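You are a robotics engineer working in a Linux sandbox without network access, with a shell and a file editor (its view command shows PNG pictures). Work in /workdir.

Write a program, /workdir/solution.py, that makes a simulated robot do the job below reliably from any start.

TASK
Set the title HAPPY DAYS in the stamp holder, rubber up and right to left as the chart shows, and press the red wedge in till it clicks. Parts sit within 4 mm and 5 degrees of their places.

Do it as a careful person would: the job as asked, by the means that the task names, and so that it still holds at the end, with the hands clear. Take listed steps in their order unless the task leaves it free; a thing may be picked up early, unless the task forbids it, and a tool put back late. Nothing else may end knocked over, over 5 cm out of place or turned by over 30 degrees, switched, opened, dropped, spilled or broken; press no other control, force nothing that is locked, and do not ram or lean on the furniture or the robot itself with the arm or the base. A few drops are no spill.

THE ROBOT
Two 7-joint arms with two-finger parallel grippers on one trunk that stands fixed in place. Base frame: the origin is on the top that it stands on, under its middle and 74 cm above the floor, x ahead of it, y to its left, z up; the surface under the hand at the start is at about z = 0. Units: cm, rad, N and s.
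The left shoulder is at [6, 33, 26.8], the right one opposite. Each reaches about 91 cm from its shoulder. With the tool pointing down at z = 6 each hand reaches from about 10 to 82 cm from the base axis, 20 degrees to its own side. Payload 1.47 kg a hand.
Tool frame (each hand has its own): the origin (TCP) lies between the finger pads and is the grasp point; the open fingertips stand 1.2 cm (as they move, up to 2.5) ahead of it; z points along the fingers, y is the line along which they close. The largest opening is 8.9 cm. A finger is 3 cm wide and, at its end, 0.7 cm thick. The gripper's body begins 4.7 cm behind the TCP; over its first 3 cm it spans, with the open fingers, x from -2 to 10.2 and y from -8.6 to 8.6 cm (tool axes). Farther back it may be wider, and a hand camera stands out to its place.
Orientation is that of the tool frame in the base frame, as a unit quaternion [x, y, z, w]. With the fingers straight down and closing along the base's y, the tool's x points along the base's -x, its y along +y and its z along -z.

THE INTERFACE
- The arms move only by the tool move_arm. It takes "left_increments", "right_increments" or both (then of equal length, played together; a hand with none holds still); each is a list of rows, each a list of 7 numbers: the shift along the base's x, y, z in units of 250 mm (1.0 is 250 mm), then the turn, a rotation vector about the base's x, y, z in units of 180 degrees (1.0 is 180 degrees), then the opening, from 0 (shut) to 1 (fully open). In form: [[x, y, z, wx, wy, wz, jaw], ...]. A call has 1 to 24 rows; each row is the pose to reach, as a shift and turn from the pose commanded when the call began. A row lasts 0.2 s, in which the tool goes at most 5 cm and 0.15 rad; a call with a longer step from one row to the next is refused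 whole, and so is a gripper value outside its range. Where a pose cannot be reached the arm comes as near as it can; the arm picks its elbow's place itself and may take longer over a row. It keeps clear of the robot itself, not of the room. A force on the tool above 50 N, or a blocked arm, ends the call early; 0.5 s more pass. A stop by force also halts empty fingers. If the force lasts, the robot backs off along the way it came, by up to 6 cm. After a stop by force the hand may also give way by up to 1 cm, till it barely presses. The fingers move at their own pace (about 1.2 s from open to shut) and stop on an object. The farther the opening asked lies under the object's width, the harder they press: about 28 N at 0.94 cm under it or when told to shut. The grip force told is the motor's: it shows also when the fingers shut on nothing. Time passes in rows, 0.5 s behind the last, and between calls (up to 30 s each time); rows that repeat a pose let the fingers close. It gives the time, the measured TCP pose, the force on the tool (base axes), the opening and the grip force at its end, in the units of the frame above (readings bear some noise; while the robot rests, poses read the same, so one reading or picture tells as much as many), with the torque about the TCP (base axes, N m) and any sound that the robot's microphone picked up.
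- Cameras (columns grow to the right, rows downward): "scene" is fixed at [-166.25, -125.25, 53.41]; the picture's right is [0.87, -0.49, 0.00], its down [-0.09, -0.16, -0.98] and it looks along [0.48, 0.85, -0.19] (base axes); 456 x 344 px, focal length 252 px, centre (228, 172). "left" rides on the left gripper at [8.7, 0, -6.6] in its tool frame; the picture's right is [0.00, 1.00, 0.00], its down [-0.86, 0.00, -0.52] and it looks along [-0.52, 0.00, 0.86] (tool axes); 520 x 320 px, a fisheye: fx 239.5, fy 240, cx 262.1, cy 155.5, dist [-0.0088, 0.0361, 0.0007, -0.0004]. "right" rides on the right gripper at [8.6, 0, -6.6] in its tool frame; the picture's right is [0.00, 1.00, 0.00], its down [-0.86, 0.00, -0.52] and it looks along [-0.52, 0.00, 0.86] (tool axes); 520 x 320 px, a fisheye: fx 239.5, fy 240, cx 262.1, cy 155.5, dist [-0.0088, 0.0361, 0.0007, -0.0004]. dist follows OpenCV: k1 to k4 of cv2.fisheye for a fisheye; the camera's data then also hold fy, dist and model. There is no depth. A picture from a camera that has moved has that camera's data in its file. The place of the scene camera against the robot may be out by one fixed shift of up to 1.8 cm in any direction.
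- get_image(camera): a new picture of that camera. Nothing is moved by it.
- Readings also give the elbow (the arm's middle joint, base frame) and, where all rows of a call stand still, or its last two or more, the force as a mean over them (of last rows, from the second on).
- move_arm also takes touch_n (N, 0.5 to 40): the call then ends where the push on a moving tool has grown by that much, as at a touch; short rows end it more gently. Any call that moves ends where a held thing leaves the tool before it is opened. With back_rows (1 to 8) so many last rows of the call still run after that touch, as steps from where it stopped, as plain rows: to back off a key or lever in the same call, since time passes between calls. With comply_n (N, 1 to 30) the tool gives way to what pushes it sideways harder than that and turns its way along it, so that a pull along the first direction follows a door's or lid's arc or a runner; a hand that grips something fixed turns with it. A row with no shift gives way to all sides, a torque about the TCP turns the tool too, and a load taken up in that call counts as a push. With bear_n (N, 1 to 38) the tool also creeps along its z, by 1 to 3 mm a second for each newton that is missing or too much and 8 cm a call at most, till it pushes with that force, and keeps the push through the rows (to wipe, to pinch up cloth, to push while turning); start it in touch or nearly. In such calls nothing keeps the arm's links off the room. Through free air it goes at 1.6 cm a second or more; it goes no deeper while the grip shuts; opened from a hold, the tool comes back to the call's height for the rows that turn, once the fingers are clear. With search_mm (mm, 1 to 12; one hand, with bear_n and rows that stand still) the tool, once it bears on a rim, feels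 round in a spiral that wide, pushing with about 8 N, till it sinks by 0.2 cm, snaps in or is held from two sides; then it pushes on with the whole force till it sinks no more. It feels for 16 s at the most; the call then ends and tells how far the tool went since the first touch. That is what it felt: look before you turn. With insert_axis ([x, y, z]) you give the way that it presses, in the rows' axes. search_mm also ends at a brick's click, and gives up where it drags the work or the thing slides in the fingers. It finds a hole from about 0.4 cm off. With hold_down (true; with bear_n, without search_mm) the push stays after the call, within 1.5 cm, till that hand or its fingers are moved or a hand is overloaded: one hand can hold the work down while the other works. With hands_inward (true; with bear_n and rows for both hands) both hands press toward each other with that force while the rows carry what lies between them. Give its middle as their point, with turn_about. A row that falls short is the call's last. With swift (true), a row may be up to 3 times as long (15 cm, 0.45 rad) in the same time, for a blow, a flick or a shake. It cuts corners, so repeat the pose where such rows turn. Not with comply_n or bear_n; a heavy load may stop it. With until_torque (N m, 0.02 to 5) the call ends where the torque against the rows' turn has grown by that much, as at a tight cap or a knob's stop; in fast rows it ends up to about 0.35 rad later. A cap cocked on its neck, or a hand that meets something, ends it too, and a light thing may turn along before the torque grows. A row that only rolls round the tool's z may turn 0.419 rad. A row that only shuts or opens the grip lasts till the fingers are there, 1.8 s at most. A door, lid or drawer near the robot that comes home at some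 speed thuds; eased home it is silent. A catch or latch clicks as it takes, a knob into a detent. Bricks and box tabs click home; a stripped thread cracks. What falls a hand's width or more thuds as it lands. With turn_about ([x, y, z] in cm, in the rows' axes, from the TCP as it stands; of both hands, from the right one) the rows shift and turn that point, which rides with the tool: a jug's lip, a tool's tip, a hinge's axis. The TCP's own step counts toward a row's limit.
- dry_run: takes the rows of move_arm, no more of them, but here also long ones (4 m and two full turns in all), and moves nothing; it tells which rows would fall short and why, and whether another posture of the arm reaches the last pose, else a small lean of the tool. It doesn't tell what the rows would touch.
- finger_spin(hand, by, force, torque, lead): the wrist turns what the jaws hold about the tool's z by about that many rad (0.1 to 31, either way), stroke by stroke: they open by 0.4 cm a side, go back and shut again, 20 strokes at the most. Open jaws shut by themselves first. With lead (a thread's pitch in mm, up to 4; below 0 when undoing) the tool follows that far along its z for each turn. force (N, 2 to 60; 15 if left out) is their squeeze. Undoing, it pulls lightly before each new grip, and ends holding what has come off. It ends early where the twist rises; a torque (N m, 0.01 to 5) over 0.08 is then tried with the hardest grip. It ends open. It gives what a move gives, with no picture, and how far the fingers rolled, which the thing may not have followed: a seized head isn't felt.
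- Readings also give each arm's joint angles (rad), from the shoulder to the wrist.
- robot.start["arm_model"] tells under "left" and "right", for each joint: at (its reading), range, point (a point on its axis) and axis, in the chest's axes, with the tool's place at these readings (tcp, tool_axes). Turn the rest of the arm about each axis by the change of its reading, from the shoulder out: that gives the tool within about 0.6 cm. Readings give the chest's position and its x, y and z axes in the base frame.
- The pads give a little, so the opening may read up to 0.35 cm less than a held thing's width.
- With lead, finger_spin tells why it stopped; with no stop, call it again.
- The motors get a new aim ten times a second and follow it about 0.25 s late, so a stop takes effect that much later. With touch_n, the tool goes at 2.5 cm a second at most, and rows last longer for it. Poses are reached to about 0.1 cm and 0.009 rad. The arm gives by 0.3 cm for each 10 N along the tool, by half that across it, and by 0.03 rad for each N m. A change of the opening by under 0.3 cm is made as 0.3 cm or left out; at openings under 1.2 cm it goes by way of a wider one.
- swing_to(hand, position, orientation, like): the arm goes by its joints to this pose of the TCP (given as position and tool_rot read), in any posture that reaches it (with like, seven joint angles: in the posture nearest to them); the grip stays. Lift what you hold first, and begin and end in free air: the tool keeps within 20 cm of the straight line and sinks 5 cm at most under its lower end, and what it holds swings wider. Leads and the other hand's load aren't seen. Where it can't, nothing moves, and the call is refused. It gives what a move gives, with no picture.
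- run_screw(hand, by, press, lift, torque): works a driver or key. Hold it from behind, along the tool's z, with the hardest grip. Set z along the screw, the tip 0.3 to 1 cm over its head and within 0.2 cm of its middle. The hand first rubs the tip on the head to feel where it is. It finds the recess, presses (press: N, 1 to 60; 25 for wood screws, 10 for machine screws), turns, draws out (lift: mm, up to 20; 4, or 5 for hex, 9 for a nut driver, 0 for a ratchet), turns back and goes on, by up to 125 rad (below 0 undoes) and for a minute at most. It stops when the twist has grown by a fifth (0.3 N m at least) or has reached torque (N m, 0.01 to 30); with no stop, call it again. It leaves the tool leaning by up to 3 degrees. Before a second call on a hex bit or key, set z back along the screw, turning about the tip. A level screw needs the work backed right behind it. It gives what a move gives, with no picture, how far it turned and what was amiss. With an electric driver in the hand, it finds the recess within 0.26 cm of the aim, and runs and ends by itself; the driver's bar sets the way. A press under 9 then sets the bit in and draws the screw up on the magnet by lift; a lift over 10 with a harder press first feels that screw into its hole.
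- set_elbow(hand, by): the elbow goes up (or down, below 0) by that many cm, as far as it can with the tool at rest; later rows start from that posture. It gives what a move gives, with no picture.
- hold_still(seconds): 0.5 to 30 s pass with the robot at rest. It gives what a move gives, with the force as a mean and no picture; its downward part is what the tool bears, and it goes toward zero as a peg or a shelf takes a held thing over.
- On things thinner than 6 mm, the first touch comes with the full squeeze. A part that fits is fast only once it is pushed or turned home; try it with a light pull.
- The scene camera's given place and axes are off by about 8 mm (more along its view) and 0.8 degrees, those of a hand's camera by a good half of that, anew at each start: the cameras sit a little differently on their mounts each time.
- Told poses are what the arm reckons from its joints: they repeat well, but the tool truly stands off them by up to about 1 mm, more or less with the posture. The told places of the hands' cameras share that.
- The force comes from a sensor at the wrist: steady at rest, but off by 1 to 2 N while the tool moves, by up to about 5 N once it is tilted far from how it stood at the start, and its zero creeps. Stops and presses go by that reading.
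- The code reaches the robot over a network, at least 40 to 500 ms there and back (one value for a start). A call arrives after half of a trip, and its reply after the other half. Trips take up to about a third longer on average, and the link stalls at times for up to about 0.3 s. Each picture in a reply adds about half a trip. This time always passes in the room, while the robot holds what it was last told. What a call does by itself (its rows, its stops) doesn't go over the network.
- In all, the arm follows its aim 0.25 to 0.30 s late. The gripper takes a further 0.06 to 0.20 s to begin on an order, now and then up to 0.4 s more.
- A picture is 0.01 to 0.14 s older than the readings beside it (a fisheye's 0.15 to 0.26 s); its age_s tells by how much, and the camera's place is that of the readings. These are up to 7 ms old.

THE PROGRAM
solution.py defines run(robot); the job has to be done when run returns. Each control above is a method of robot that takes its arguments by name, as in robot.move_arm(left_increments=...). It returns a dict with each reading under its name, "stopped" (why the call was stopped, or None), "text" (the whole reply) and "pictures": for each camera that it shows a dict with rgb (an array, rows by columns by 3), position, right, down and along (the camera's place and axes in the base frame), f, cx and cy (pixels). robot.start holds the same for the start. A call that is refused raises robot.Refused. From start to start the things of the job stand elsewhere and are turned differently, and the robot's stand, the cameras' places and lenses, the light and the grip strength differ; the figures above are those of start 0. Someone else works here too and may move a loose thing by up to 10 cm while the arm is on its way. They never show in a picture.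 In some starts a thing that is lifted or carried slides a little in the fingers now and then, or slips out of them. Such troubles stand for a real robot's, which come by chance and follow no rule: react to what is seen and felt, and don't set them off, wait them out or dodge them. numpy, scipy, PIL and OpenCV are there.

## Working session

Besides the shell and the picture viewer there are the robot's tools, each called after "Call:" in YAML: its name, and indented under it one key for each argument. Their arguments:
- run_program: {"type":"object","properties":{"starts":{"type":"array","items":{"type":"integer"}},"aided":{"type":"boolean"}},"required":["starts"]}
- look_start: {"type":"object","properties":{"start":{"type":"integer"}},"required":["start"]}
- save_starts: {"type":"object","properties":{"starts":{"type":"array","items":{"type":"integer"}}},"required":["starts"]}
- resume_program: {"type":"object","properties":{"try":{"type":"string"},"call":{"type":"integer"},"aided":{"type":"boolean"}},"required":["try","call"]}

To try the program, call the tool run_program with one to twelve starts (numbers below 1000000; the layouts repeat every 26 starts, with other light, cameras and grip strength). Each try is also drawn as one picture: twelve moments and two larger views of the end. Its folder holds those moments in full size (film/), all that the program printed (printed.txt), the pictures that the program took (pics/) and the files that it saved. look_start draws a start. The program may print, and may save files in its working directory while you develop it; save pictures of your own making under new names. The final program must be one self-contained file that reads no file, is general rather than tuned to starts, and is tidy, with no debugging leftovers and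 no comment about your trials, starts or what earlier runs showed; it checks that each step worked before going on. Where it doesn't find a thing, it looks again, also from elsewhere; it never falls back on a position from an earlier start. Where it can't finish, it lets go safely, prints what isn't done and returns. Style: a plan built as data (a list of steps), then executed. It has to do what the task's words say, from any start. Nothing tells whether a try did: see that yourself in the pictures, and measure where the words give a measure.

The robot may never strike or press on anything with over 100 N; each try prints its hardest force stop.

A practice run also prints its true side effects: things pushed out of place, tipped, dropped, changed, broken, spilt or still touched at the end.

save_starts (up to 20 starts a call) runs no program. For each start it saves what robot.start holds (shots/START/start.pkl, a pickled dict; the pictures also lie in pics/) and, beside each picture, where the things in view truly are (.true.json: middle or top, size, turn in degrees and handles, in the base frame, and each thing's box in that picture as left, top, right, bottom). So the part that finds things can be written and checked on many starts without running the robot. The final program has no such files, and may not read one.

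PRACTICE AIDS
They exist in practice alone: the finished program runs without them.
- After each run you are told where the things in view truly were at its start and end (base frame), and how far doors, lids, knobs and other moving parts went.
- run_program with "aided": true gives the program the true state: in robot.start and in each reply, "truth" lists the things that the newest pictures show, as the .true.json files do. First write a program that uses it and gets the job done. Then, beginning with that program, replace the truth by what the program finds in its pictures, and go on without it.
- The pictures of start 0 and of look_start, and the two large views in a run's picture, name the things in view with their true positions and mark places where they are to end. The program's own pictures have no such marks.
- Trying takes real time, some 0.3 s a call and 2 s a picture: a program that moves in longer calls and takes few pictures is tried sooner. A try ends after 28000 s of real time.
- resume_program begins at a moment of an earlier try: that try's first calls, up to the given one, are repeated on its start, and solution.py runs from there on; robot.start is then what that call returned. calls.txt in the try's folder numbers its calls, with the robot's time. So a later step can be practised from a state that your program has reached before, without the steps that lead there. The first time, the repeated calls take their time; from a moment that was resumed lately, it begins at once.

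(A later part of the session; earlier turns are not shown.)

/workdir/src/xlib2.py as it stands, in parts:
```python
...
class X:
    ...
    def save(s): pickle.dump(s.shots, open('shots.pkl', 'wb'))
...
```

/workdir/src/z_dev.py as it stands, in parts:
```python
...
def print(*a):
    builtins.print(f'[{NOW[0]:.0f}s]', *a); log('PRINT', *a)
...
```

Call:
run_program:
  starts: [182,184,186,187,188,190,193,194,195,197,199,202]

```text
start 182: the program ran to its end; ended at 702 s after 399 calls; force stops 0; side effects: none; picture: runs/027_start182/film.png
truly, at the start (base frame, cm): letter h stamp middle [32.5, 9.5, 3.0], turned -86.0 degrees; letter a stamp middle [20.8, -24.0, 3.0], turned 82.0 degrees; letter p stamp middle [21.4, -3.2, 3.0], turned -83.0 degrees; letter p stamp middle [32.5, -33.5, 3.0], turned -83.0 degrees; letter y stamp middle [22.1, -43.2, 3.0], turned 146.0 degrees; star stamp middle [36.5, -1.6, 3.0], turned 5.0 degrees; letter d stamp middle [33.1, -26.8, 3.0], turned -110.0 degrees; letter a stamp middle [28.8, 9.1, 3.0], turned 171.0 degrees; letter y stamp middle [33.4, 17.2, 3.0], turned -172.0 degrees; letter s stamp middle [17.8, -37.2, 1.6], turned -110.0 degrees; red wedge middle [40.0, 14.5, 3.4], turned -90.0 degrees; letter b stamp middle [32.5, 4.0, 3.0], turned -86.0 degrees; letter r stamp middle [39.5, -31.0, 3.0], turned -96.0 degrees; wedge stand middle [40.0, 14.5, 2.3], turned -90.0 degrees; letter v stamp middle [25.5, 15.0, 3.0], turned -90.0 degrees; stamp chart middle [48.5, -12.0, 7.8], turned -90.0 degrees
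truly, at the end (base frame, cm): letter h stamp middle [30.5, -20.8, 4.2], turned -90.0 degrees; letter a stamp middle [30.5, -8.2, 4.2], turned -90.0 degrees; letter p stamp middle [30.6, -15.4, 4.2], turned -90.0 degrees; letter p stamp middle [30.6, -17.2, 4.2], turned -90.0 degrees; letter y stamp middle [30.5, -6.4, 4.2], turned -90.0 degrees; star stamp middle [30.6, -11.8, 4.2], turned -90.0 degrees; letter d stamp middle [30.6, -10.0, 4.2], turned -90.0 degrees; letter a stamp middle [30.5, -19.0, 4.2], turned -90.0 degrees; letter y stamp middle [30.6, -13.6, 4.2], turned -90.0 degrees; letter s stamp middle [30.5, -4.6, 4.2], turned -90.0 degrees; red wedge middle [30.5, -2.8, 4.2], turned 90.0 degrees; stamp holder middle [30.5, -11.9, 2.7], turned -90.0 degrees; green project board middle [37.0, -12.0, 1.2], turned -90.0 degrees; letter r stamp middle [39.5, -31.0, 3.0], turned -96.0 degrees; stamp chart middle [48.5, -12.0, 7.8], turned -90.0 degrees; letter b stamp middle [32.5, 4.0, 3.0], turned -86.0 degrees
A: it is no longer where it was seen
A: it is no longer where it was seen

start 184: the program ran to its end; ended at 605 s after 334 calls; force stops 0; side effects: none; picture: runs/027_start184/film.png
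truly, at the start (base frame, cm): letter h stamp middle [32.5, 14.5, 3.0], turned -86.0 degrees; letter a stamp middle [22.0, -11.4, 3.0], turned 37.0 degrees; letter p stamp middle [24.3, 5.7, 3.0], turned -112.0 degrees; letter p stamp middle [32.5, -28.5, 3.0], turned -83.0 degrees; letter y stamp middle [18.7, -33.7, 1.6], turned -59.0 degrees; star stamp middle [46.5, 11.6, 3.0], turned 7.0 degrees; letter d stamp middle [32.5, -23.0, 3.0], turned -96.0 degrees; letter a stamp middle [20.6, 12.2, 3.0], turned 89.0 degrees; letter y stamp middle [34.0, 19.3, 3.0], turned 24.0 degrees; letter s stamp middle [22.6, -28.9, 3.0], turned 120.0 degrees; red wedge middle [45.1, 24.0, 3.0], turned 155.0 degrees; wedge stand middle [40.0, 19.5, 2.3], turned -90.0 degrees; stamp chart middle [48.5, -7.0, 7.8], turned -90.0 degrees; letter b stamp middle [32.5, 9.0, 3.0], turned -86.0 degrees; letter v stamp middle [25.5, 20.0, 3.0], turned -90.0 degrees; stamp holder middle [30.5, -7.0, 2.7], turned -90.0 degrees
truly, at the end (base frame, cm): letter h stamp middle [30.6, -15.8, 4.2], turned -90.0 degrees; letter a stamp middle [30.6, -3.2, 4.2], turned -90.0 degrees; letter p stamp middle [30.6, -10.4, 4.2], turned -90.0 degrees; letter p stamp middle [30.6, -12.2, 4.2], turned -90.0 degrees; letter y stamp middle [30.6, -1.4, 4.2], turned -90.0 degrees; star stamp middle [30.6, -6.8, 4.2], turned -90.0 degrees; letter d stamp middle [30.5, -5.0, 4.2], turned -90.0 degrees; letter a stamp middle [30.6, -14.0, 4.2], turned -90.0 degrees; letter y stamp middle [30.6, -8.6, 4.2], turned -90.0 degrees; letter s stamp middle [30.5, 0.4, 4.2], turned -90.0 degrees; red wedge middle [30.5, 2.2, 4.2], turned -90.0 degrees; stamp holder middle [30.6, -6.9, 2.7], turned -90.0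 degrees; green project board middle [37.0, -7.0, 1.2], turned -90.0 degrees; letter r stamp middle [39.5, -26.0, 3.0], turned -96.0 degrees; stamp chart middle [48.5, -7.0, 7.8], turned -90.0 degrees; letter b stamp middle [32.5, 9.0, 3.0], turned -86.0 degrees
H: it is no longer where it was seen

start 186: the program ran to its end; ended at 702 s after 371 calls; force stops 0; side effects: none; picture: runs/027_start186/film.png
truly, at the start (base frame, cm): letter h stamp middle [32.5, 24.5, 3.0], turned -86.0 degrees; letter a stamp middle [23.5, -12.6, 3.0], turned 22.0 degrees; letter p stamp middle [22.8, 14.0, 3.0], turned -62.0 degrees; letter p stamp middle [32.5, -18.5, 3.0], turned -83.0 degrees; letter y stamp middle [17.2, -29.1, 0.9], turned 115.0 degrees; star stamp middle [44.9, 22.0, 3.0], turned 42.0 degrees; letter d stamp middle [35.1, -13.5, 3.0], turned -69.0 degrees; letter a stamp middle [28.2, 25.4, 3.0], turned 30.0 degrees; letter y stamp middle [35.2, 32.5, 3.0], turned 48.0 degrees; letter s stamp middle [19.0, -20.4, 1.6], turned -28.0 degrees; red wedge middle [46.1, 28.0, 3.0], turned -152.0 degrees; stamp chart middle [48.5, 3.0, 7.8], turned -90.0 degrees; wedge stand middle [40.0, 29.5, 2.3], turned -90.0 degrees; letter b stamp middle [32.5, 19.0, 3.0], turned -86.0 degrees; stamp holder middle [30.5, 3.0, 2.7], turned -90.0 degrees; letter r stamp middle [39.5, -16.0, 3.0], turned -96.0 degrees
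truly, at the end (base frame, cm): letter h stamp middle [30.5, -5.8, 4.2], turned -90.0 degrees; letter a stamp middle [30.5, 6.8, 4.2], turned -90.0 degrees; letter p stamp middle [30.5, -0.4, 4.2], turned -90.0 degrees; letter p stamp middle [30.5, -2.2, 4.2], turned -90.0 degrees; letter y stamp middle [30.5, 8.6, 4.2], turned -90.0 degrees; star stamp middle [30.5, 3.2, 4.2], turned -90.0 degrees; letter d stamp middle [30.5, 5.0, 4.2], turned -90.0 degrees; letter a stamp middle [30.5, -4.0, 4.2], turned -90.0 degrees; letter y stamp middle [30.5, 1.4, 4.2], turned -90.0 degrees; letter s stamp middle [30.6, 10.4, 4.2], turned -90.0 degrees; red wedge middle [30.5, 12.2, 4.2], turned 90.0 degrees; stamp holder middle [30.5, 3.1, 2.7], turned -90.0 degrees; green project board middle [37.0, 3.0, 1.2], turned -90.0 degrees; letter r stamp middle [39.5, -16.0, 3.0], turned -96.0 degrees; stamp chart middle [48.5, 3.0, 7.8], turned -90.0 degrees; letter b stamp middle [32.5, 19.0, 3.0], turned -86.0 degrees

start 187: the program ran to its end; ended at 792 s after 380 calls; force stops 0; side effects: none; picture: runs/027_start187/film.png
truly, at the start (base frame, cm): letter h stamp middle [32.5, 24.5, 3.0], turned -86.0 degrees; letter a stamp middle [28.4, -15.8, 3.0], turned 58.0 degrees; letter p stamp middle [25.7, 12.0, 3.0], turned 73.0 degrees; letter p stamp middle [32.5, -18.5, 3.0], turned -83.0 degrees; letter y stamp middle [16.8, -24.5, 1.6], turned 146.0 degrees; star stamp middle [42.5, 24.3, 3.0], turned -32.0 degrees; letter d stamp middle [32.3, -11.2, 3.0], turned 164.0 degrees; letter a stamp middle [16.5, 28.6, 0.9], turned -2.0 degrees; letter y stamp middle [32.5, 30.0, 3.0], turned -83.0 degrees; letter s stamp middle [22.6, -19.8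, 3.0], turned -176.0 degrees; red wedge middle [34.2, 38.2, 3.0], turned 47.0 degrees; wedge stand middle [40.0, 29.5, 2.3], turned -90.0 degrees; stamp chart middle [48.5, 3.0, 7.8], turned -90.0 degrees; letter v stamp middle [25.5, 30.0, 3.0], turned -90.0 degrees; letter b stamp middle [32.5, 19.0, 3.0], turned -86.0 degrees; green project board middle [37.0, 3.0, 1.2], turned -90.0 degrees
truly, at the end (base frame, cm): letter h stamp middle [30.6, -5.8, 4.2], turned -90.0 degrees; letter a stamp middle [30.6, -4.0, 4.2], turned -90.0 degrees; letter p stamp middle [30.5, -0.4, 4.2], turned -90.0 degrees; letter p stamp middle [30.5, -2.2, 4.2], turned -90.0 degrees; letter y stamp middle [30.5, 8.6, 4.2], turned -90.0 degrees; star stamp middle [30.5, 3.2, 4.2], turned -90.0 degrees; letter d stamp middle [30.5, 5.0, 4.2], turned -90.0 degrees; letter a stamp middle [30.5, 6.8, 4.2], turned -90.0 degrees; letter y stamp middle [30.5, 1.4, 4.2], turned -90.0 degrees; letter s stamp middle [30.5, 10.4, 4.2], turned -90.0 degrees; red wedge middle [30.5, 12.2, 4.2], turned -90.0 degrees; stamp holder middle [30.5, 3.0, 2.7], turned -90.0 degrees; green project board middle [37.0, 3.0, 1.2], turned -90.0 degrees; letter r stamp middle [39.5, -16.0, 3.0], turned -96.0 degrees; stamp chart middle [48.5, 3.0, 7.8], turned -90.0 degrees; letter b stamp middle [32.5, 19.0, 3.0], turned -86.0 degrees

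start 188: the program ran to its end; ended at 657 s after 364 calls; force stops 0; side effects: none; picture: runs/027_start188/film.png
truly, at the start (base frame, cm): letter h stamp middle [34.3, 14.1, 3.0], turned 41.0 degrees; letter a stamp middle [16.3, -23.5, 1.6], turned 11.0 degrees; letter p stamp middle [24.1, 8.1, 3.0], turned 45.0 degrees; letter p stamp middle [32.5, -28.5, 3.0], turned -83.0 degrees; letter y stamp middle [16.0, -29.5, 0.9], turned 168.0 degrees; star stamp middle [45.8, 11.5, 3.0], turned -94.0 degrees; letter d stamp middle [33.0, -24.2, 3.0], turned -85.0 degrees; letter a stamp middle [25.5, 14.5, 3.0], turned -90.0 degrees; letter y stamp middle [35.6, 19.2, 3.0], turned 31.0 degrees; letter s stamp middle [25.0, -27.0, 3.0], turned 80.0 degrees; red wedge middle [45.1, 25.2, 3.0], turned -165.0 degrees; stamp chart middle [48.5, -7.0, 7.8], turned -90.0 degrees; letter r stamp middle [39.5, -26.0, 3.0], turned -96.0 degrees; green project board middle [37.0, -7.0, 1.2], turned -90.0 degrees; stamp holder middle [30.5, -7.0, 2.7], turned -90.0 degrees; letter o stamp middle [32.5, -34.0, 3.0], turned -83.0 degrees
truly, at the end (base frame, cm): letter h stamp middle [30.5, -15.9, 4.2], turned -90.0 degrees; letter a stamp middle [30.6, -14.1, 4.2], turned -90.0 degrees; letter p stamp middle [30.6, -10.5, 4.2], turned -90.0 degrees; letter p stamp middle [30.6, -12.3, 4.2], turned -90.0 degrees; letter y stamp middle [30.6, -1.5, 4.2], turned -90.0 degrees; star stamp middle [30.6, -6.9, 4.2], turned -90.0 degrees; letter d stamp middle [30.6, -5.1, 4.2], turned -90.0 degrees; letter a stamp middle [30.6, -3.3, 4.2], turned -90.0 degrees; letter y stamp middle [30.6, -8.7, 4.2], turned -90.0 degrees; letter s stamp middle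 [30.6, 0.3, 4.2], turned -90.0 degrees; red wedge middle [30.5, 2.1, 4.2], turned 90.0 degrees; stamp holder middle [30.5, -7.0, 2.7], turned -90.0 degrees; green project board middle [37.0, -7.0, 1.2], turned -90.0 degrees; letter r stamp middle [39.5, -26.0, 3.0], turned -96.0 degrees; stamp chart middle [48.5, -7.0, 7.8], turned -90.0 degrees; letter b stamp middle [32.5, 9.0, 3.0], turned -86.0 degrees
truly, parts that move: door lever turns from 0 (shut) to 40 (open) degrees: -0 at the start, -0 to -0 on the way, -0 at the end
A: it is no longer where it was seen

start 190: the program ran to its end; ended at 643 s after 343 calls; force stops 0; side effects: none; picture: runs/027_start190/film.png
truly, at the start (base frame, cm): letter h stamp middle [32.5, 9.5, 3.0], turned -86.0 degrees; letter a stamp middle [18.3, -22.7, 1.6], turned -178.0 degrees; letter p stamp middle [28.3, 2.0, 3.0], turned 42.0 degrees; letter p stamp middle [32.5, -33.5, 3.0], turned -83.0 degrees; letter y stamp middle [25.4, -41.3, 3.0], turned -137.0 degrees; star stamp middle [35.1, -3.4, 3.0], turned -154.0 degrees; letter d stamp middle [32.5, -28.0, 3.0], turned -96.0 degrees; letter a stamp middle [28.7, 9.4, 3.0], turned -5.0 degrees; letter y stamp middle [33.5, 18.8, 3.0], turned 81.0 degrees; letter s stamp middle [21.7, -29.6, 3.0], turned 143.0 degrees; red wedge middle [38.7, 11.6, 3.0], turned 78.0 degrees; letter r stamp middle [39.5, -31.0, 3.0], turned -96.0 degrees; stamp chart middle [48.5, -12.0, 7.8], turned -90.0 degrees; letter o stamp middle [32.5, -39.0, 3.0], turned -83.0 degrees; letter b stamp middle [32.5, 4.0, 3.0], turned -86.0 degrees; green project board middle [37.0, -12.0, 1.2], turned -90.0 degrees
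truly, at the end (base frame, cm): letter h stamp middle [30.5, -20.8, 4.2], turned -90.0 degrees; letter a stamp middle [30.5, -8.2, 4.2], turned -90.0 degrees; letter p stamp middle [30.5, -15.4, 4.2], turned -90.0 degrees; letter p stamp middle [30.6, -17.2, 4.2], turned -90.0 degrees; letter y stamp middle [30.5, -6.4, 4.2], turned -90.0 degrees; star stamp middle [30.5, -11.8, 4.2], turned -90.0 degrees; letter d stamp middle [30.5, -10.0, 4.2], turned -90.0 degrees; letter a stamp middle [30.5, -19.0, 4.2], turned -90.0 degrees; letter y stamp middle [30.6, -13.6, 4.2], turned -90.0 degrees; letter s stamp middle [30.6, -4.6, 4.2], turned -90.0 degrees; red wedge middle [30.5, -2.8, 4.2], turned -90.0 degrees; stamp holder middle [30.5, -11.9, 2.7], turned -90.0 degrees; green project board middle [37.0, -12.0, 1.2], turned -90.0 degrees; letter r stamp middle [39.5, -31.0, 3.0], turned -96.0 degrees; stamp chart middle [48.5, -12.0, 7.8], turned -90.0 degrees; letter b stamp middle [32.5, 4.0, 3.0], turned -86.0 degrees

start 193: the program ran to its end; ended at 712 s after 333 calls; force stops 0; side effects: none; picture: runs/027_start193/film.png
truly, at the start (base frame, cm): letter h stamp middle [32.5, 24.5, 3.0], turned -86.0 degrees; letter a stamp middle [22.2, -2.0, 3.0], turned 54.0 degrees; letter p stamp middle [16.0, 12.3, 1.6], turned -140.0 degrees; letter p stamp middle [32.5, -18.5, 3.0], turned -83.0 degrees; letter y stamp middle [17.0, -20.7, 1.6], turned 86.0 degrees; star stamp middle [40.6, 21.1, 3.0], turned -124.0 degrees; letter d stamp middle [32.5, -13.0, 3.0], turned -96.0 degrees; letter a stamp middle [17.7, 24.5, 1.6], turned 47.0 degrees; letter y stamp middle [32.5, 30.0, 3.0], turned -83.0 degrees; letter s stamp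 middle [22.5, -18.3, 3.0], turned -171.0 degrees; red wedge middle [36.5, 26.5, 3.0], turned 49.0 degrees; letter r stamp middle [39.5, -16.0, 3.0], turned -96.0 degrees; stamp chart middle [48.5, 3.0, 7.8], turned -90.0 degrees; wedge stand middle [40.0, 29.5, 2.3], turned -90.0 degrees; letter b stamp middle [32.5, 19.0, 3.0], turned -86.0 degrees; stamp holder middle [30.5, 3.0, 2.7], turned -90.0 degrees
truly, at the end (base frame, cm): letter h stamp middle [30.6, -5.8, 4.2], turned -90.0 degrees; letter a stamp middle [30.6, -4.0, 4.2], turned -90.0 degrees; letter p stamp middle [30.6, -0.4, 4.2], turned -90.0 degrees; letter p stamp middle [30.6, -2.2, 4.2], turned -90.0 degrees; letter y stamp middle [30.5, 8.6, 4.2], turned -90.0 degrees; star stamp middle [30.6, 3.2, 4.2], turned -90.0 degrees; letter d stamp middle [30.6, 5.0, 4.2], turned -90.0 degrees; letter a stamp middle [30.6, 6.8, 4.2], turned -90.0 degrees; letter y stamp middle [30.6, 1.4, 4.2], turned -90.0 degrees; letter s stamp middle [30.5, 10.4, 4.2], turned -90.0 degrees; red wedge middle [30.5, 12.2, 4.2], turned -90.0 degrees; stamp holder middle [30.5, 3.1, 2.7], turned -90.0 degrees; green project board middle [37.0, 3.0, 1.2], turned -90.0 degrees; letter r stamp middle [39.5, -16.0, 3.0], turned -96.0 degrees; stamp chart middle [48.5, 3.0, 7.8], turned -90.0 degrees; letter b stamp middle [32.5, 19.0, 3.0], turned -86.0 degrees

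start 194: the program ran to its end; ended at 564 s after 336 calls; force stops 0; side effects: none; picture: runs/027_start194/film.png
truly, at the start (base frame, cm): letter h stamp middle [32.5, 29.5, 3.0], turned -86.0 degrees; letter a stamp middle [22.6, -9.4, 3.0], turned -31.0 degrees; letter p stamp middle [18.2, 23.7, 1.6], turned -126.0 degrees; letter p stamp middle [32.5, -13.5, 3.0], turned -83.0 degrees; letter y stamp middle [15.8, -19.6, 1.6], turned 36.0 degrees; star stamp middle [40.0, 22.1, 3.0], turned -20.0 degrees; letter d stamp middle [32.5, -8.0, 3.0], turned -96.0 degrees; letter a stamp middle [18.2, 32.6, 1.6], turned 106.0 degrees; letter y stamp middle [34.5, 38.4, 3.0], turned -149.0 degrees; letter s stamp middle [26.1, -16.7, 3.0], turned -81.0 degrees; red wedge middle [45.0, 35.0, 3.0], turned -21.0 degrees; stamp chart middle [48.5, 8.0, 7.8], turned -90.0 degrees; red twine middle [26.2, 56.2, 0.5]; wedge stand middle [40.0, 34.5, 2.3], turned -90.0 degrees; stamp holder middle [30.5, 8.0, 2.7], turned -90.0 degrees; green project board middle [37.0, 8.0, 1.2], turned -90.0 degrees
truly, at the end (base frame, cm): letter h stamp middle [30.5, -0.8, 4.2], turned -90.0 degrees; letter a stamp middle [30.5, 1.0, 4.2], turned -90.0 degrees; letter p stamp middle [30.5, 4.6, 4.2], turned -90.0 degrees; letter p stamp middle [30.5, 2.8, 4.2], turned -90.0 degrees; letter y stamp middle [30.6, 13.6, 4.2], turned -90.0 degrees; star stamp middle [30.5, 8.2, 4.2], turned -90.0 degrees; letter d stamp middle [30.5, 10.0, 4.2], turned -90.0 degrees; letter a stamp middle [30.6, 11.8, 4.2], turned -90.0 degrees; letter y stamp middle [30.5, 6.4, 4.2], turned -90.0 degrees; letter s stamp middle [30.6, 15.4, 4.2], turned -90.0 degrees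; red wedge middle [30.5, 17.1, 4.2], turned 91.0 degrees; stamp holder middle [30.5, 8.0, 2.7], turned -90.0 degrees; green project board middle [37.0, 8.0, 1.2], turned -90.0 degrees; letter r stamp middle [39.5, -11.0, 3.0], turned -96.0 degrees; stamp chart middle [48.5, 8.0, 7.8], turned -90.0 degrees; letter b stamp middle [32.5, 24.0, 3.0], turned -86.0 degrees

start 195: the program ran to its end; ended at 763 s after 392 calls; force stops 0; side effects: none; picture: runs/027_start195/film.png
truly, at the start (base frame, cm): letter h stamp middle [32.5, 19.5, 3.0], turned -86.0 degrees; letter a stamp middle [17.4, -18.3, 1.6], turned -165.0 degrees; letter p stamp middle [23.4, 18.0, 3.0], turned 92.0 degrees; letter p stamp middle [32.8, -21.6, 3.0], turned -66.0 degrees; letter y stamp middle [17.0, -25.8, 0.9], turned -85.0 degrees; star stamp middle [38.6, 11.9, 3.0], turned 30.0 degrees; letter d stamp middle [32.5, -18.0, 3.0], turned -96.0 degrees; letter a stamp middle [18.6, 20.6, 1.6], turned -146.0 degrees; letter y stamp middle [32.5, 25.0, 3.0], turned -83.0 degrees; letter s stamp middle [23.4, -19.8, 3.0], turned -49.0 degrees; red wedge middle [35.8, 31.2, 3.0], turned -35.0 degrees; stamp chart middle [48.5, -2.0, 7.8], turned -90.0 degrees; wedge stand middle [40.0, 24.5, 2.3], turned -90.0 degrees; letter v stamp middle [25.5, 25.0, 3.0], turned -90.0 degrees; letter b stamp middle [32.5, 14.0, 3.0], turned -86.0 degrees; green project board middle [37.0, -2.0, 1.2], turned -90.0 degrees
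truly, at the end (base frame, cm): letter h stamp middle [30.5, -10.8, 4.2], turned -90.0 degrees; letter a stamp middle [30.5, -9.0, 4.2], turned -90.0 degrees; letter p stamp middle [30.5, -7.2, 4.2], turned -90.0 degrees; letter p stamp middle [30.5, -5.4, 4.2], turned -90.0 degrees; letter y stamp middle [30.5, 3.6, 4.2], turned -90.0 degrees; star stamp middle [30.5, -1.8, 4.2], turned -90.0 degrees; letter d stamp middle [30.5, 0.0, 4.2], turned -90.0 degrees; letter a stamp middle [30.6, 1.8, 4.2], turned -90.0 degrees; letter y stamp middle [30.5, -3.6, 4.2], turned -90.0 degrees; letter s stamp middle [30.6, 5.4, 4.2], turned -90.0 degrees; red wedge middle [30.5, 7.2, 4.2], turned 90.0 degrees; stamp holder middle [30.5, -1.9, 2.7], turned -90.0 degrees; green project board middle [37.0, -2.0, 1.2], turned -90.0 degrees; letter r stamp middle [39.5, -21.0, 3.0], turned -96.0 degrees; stamp chart middle [48.5, -2.0, 7.8], turned -90.0 degrees; letter b stamp middle [32.5, 14.0, 3.0], turned -86.0 degrees
truly, parts that move: door lever turns from 0 (shut) to 40 (open) degrees: -0 at the start, -0 to -0 on the way, -0 at the end
Y: it is no longer where it was seen
Y: it slipped out of the fingers

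start 197: the program ran to its end; ended at 655 s after 338 calls; force stops 0; side effects: none; picture: runs/027_start197/film.png
truly, at the start (base frame, cm): letter h stamp middle [32.5, 29.5, 3.0], turned -86.0 degrees; letter a stamp middle [17.1, 2.3, 1.2], turned -61.0 degrees; letter p stamp middle [22.2, 13.7, 3.0], turned -51.0 degrees; letter p stamp middle [35.2, -11.4, 3.0], turned 65.0 degrees; letter y stamp middle [17.4, -15.8, 1.6], turned -86.0 degrees; star stamp middle [41.9, 24.8, 3.0], turned 14.0 degrees; letter d stamp middle [36.4, 0.1, 3.0], turned 66.0 degrees; letter a stamp middle [17.7, 26.8, 1.6], turned 130.0 degrees; letter y stamp middle [32.5, 35.0, 3.0], turned -83.0 degrees; letter s stamp middle [25.5, -13.5, 3.0], turned -93.0 degrees; red wedge middle [40.0, 34.5, 3.4], turned -90.0 degrees; wedge stand middle [40.0, 34.5, 2.3], turned -90.0 degrees; stamp chart middle [48.5, 8.0, 7.8], turned -90.0 degrees; red twine middle [26.2, 56.2, 0.5]; letter v stamp middle [25.5, 35.0, 3.0], turned -90.0 degrees; letter r stamp middle [39.5, -11.0, 3.0], turned -96.0 degrees
truly, at the end (base frame, cm): letter h stamp middle [30.6, -0.8, 4.2], turned -90.0 degrees; letter a stamp middle [30.5, 11.8, 4.2], turned -90.0 degrees; letter p stamp middle [30.5, 4.6, 4.2], turned -90.0 degrees; letter p stamp middle [30.5, 2.8, 4.2], turned -90.0 degrees; letter y stamp middle [30.5, 13.6, 4.2], turned -90.0 degrees; star stamp middle [30.5, 8.2, 4.2], turned -90.0 degrees; letter d stamp middle [30.5, 10.0, 4.2], turned -90.0 degrees; letter a stamp middle [30.5, 1.0, 4.2], turned -90.0 degrees; letter y stamp middle [30.5, 6.4, 4.2], turned -90.0 degrees; letter s stamp middle [30.5, 15.4, 4.2], turned -90.0 degrees; red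 wedge middle [30.5, 17.2, 4.2], turned 90.0 degrees; stamp holder middle [30.5, 8.0, 2.7], turned -90.0 degrees; green project board middle [37.0, 8.0, 1.2], turned -90.0 degrees; letter r stamp middle [39.5, -11.0, 3.0], turned -96.0 degrees; stamp chart middle [48.5, 8.0, 7.8], turned -90.0 degrees; letter b stamp middle [32.5, 24.0, 3.0], turned -86.0 degrees

start 199: the program ran to its end; ended at 636 s after 316 calls; force stops 0; side effects: none; picture: runs/027_start199/film.png
truly, at the start (base frame, cm): letter h stamp middle [27.5, 19.5, 3.0], turned -86.0 degrees; letter a stamp middle [12.6, -11.0, 1.6], turned -137.0 degrees; letter p stamp middle [18.8, 4.6, 3.0], turned 168.0 degrees; letter p stamp middle [27.5, -23.5, 3.0], turned -83.0 degrees; letter y stamp middle [20.3, -32.2, 3.0], turned -118.0 degrees; star stamp middle [33.2, 9.3, 3.0], turned -55.0 degrees; letter d stamp middle [29.7, -16.2, 3.0], turned 60.0 degrees; letter a stamp middle [13.0, 16.7, 1.6], turned 105.0 degrees; letter y stamp middle [28.7, 25.2, 3.0], turned 90.0 degrees; letter s stamp middle [15.8, -22.9, 3.0], turned -5.0 degrees; red wedge middle [33.7, 19.8, 2.0], turned 108.0 degrees; stamp chart middle [43.5, -2.0, 7.8], turned -90.0 degrees; letter r stamp middle [34.5, -21.0, 3.0], turned -96.0 degrees; wedge stand middle [35.0, 24.5, 2.3], turned -90.0 degrees; green project board middle [32.0, -2.0, 1.2], turned -90.0 degrees; stamp holder middle [25.5, -2.0, 2.7], turned -90.0 degrees
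truly, at the end (base frame, cm): letter h stamp middle [25.5, -10.8, 4.2], turned -90.0 degrees; letter a stamp middle [25.5, -9.0, 4.2], turned -90.0 degrees; letter p stamp middle [25.4, -5.4, 4.2], turned -90.0 degrees; letter p stamp middle [25.4, -7.2, 4.2], turned -90.0 degrees; letter y stamp middle [25.4, 3.6, 4.2], turned -90.0 degrees; star stamp middle [25.5, -1.8, 4.2], turned -90.0 degrees; letter d stamp middle [25.4, 0.0, 4.2], turned -90.0 degrees; letter a stamp middle [25.5, 1.8, 4.2], turned -90.0 degrees; letter y stamp middle [25.5, -3.6, 4.2], turned -90.0 degrees; letter s stamp middle [25.5, 5.4, 4.2], turned -90.0 degrees; red wedge middle [25.5, 7.1, 4.2], turned -90.0 degrees; stamp holder middle [25.5, -2.0, 2.7], turned -90.0 degrees; green project board middle [32.0, -2.0, 1.2], turned -90.0 degrees; letter r stamp middle [34.5, -21.0, 3.0], turned -96.0 degrees; stamp chart middle [43.5, -2.0, 7.8], turned -90.0 degrees; letter b stamp middle [27.5, 14.0, 3.0], turned -86.0 degrees

start 202: the program ran to its end; ended at 517 s after 291 calls; force stops 0; side effects: none; picture: runs/027_start202/film.png
truly, at the start (base frame, cm): letter h stamp middle [32.5, 19.5, 3.0], turned -86.0 degrees; letter a stamp middle [25.4, -16.1, 3.0], turned -51.0 degrees; letter p stamp middle [15.8, 15.1, 1.6], turned -42.0 degrees; letter p stamp middle [32.5, -23.5, 3.0], turned -83.0 degrees; letter y stamp middle [17.9, -26.2, 1.6], turned -169.0 degrees; star stamp middle [40.4, 13.4, 3.0], turned 77.0 degrees; letter d stamp middle [32.5, -18.0, 3.0], turned -96.0 degrees; letter a stamp middle [17.3, 20.1, 1.6], turned 128.0 degrees; letter y stamp middle [32.5, 25.0, 3.0], turned -83.0 degrees; letter s stamp middle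 [27.2, -20.5, 3.0], turned 5.0 degrees; red wedge middle [35.5, 29.1, 3.0], turned -168.0 degrees; wedge stand middle [40.0, 24.5, 2.3], turned -90.0 degrees; stamp chart middle [48.5, -2.0, 7.8], turned -90.0 degrees; letter b stamp middle [32.5, 14.0, 3.0], turned -86.0 degrees; letter v stamp middle [25.5, 25.0, 3.0], turned -90.0 degrees; stamp holder middle [30.5, -2.0, 2.7], turned -90.0 degrees
truly, at the end (base frame, cm): letter h stamp middle [30.4, -10.8, 4.2], turned -90.0 degrees; letter a stamp middle [30.5, -9.0, 4.2], turned -90.0 degrees; letter p stamp middle [30.5, -5.4, 4.2], turned -90.0 degrees; letter p stamp middle [30.5, -7.2, 4.2], turned -90.0 degrees; letter y stamp middle [30.4, 3.6, 4.2], turned -90.0 degrees; star stamp middle [30.5, -1.8, 4.2], turned -90.0 degrees; letter d stamp middle [30.4, 0.0, 4.2], turned -90.0 degrees; letter a stamp middle [30.4, 1.8, 4.2], turned -90.0 degrees; letter y stamp middle [30.5, -3.6, 4.2], turned -90.0 degrees; letter s stamp middle [30.5, 5.4, 4.2], turned -90.0 degrees; red wedge middle [30.5, 7.2, 4.2], turned 90.0 degrees; stamp holder middle [30.5, -2.0, 2.7], turned -90.0 degrees; green project board middle [37.0, -2.0, 1.2], turned -90.0 degrees; letter r stamp middle [39.5, -21.0, 3.0], turned -96.0 degrees; stamp chart middle [48.5, -2.0, 7.8], turned -90.0 degrees; letter b stamp middle [32.5, 14.0, 3.0], turned -86.0 degrees
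Y: it is no longer where it was seen
```

```bash
cd /workdir && python3 - <<'E'
import glob
from PIL import Image
ims=[]
for s in (182,195):
    f=sorted(glob.glob(f'runs/027_start{s}/pics/*.png'))
    print(len(f),f[-1])
    ims.append(Image.open(f[-1]).convert('RGB').resize((1040,640),Image.LANCZOS))
o=Image.new('RGB',(1040,1280)); o.paste(ims[0],(0,0)); o.paste(ims[1],(0,640)); o.save('o.png')
print([(n,n%26) for n in (203,205,4001,9107,23459,51234,77777,123456,345678,500003,777001,999983)])
E
```

```text
86 runs/027_start182/pics/440_right.png
78 runs/027_start195/pics/437_left.png
[(203, 21), (205, 23), (4001, 23), (9107, 7), (23459, 7), (51234, 14), (77777, 11), (123456, 8), (345678, 8), (500003, 23), (777001, 17), (999983, 23)]
```

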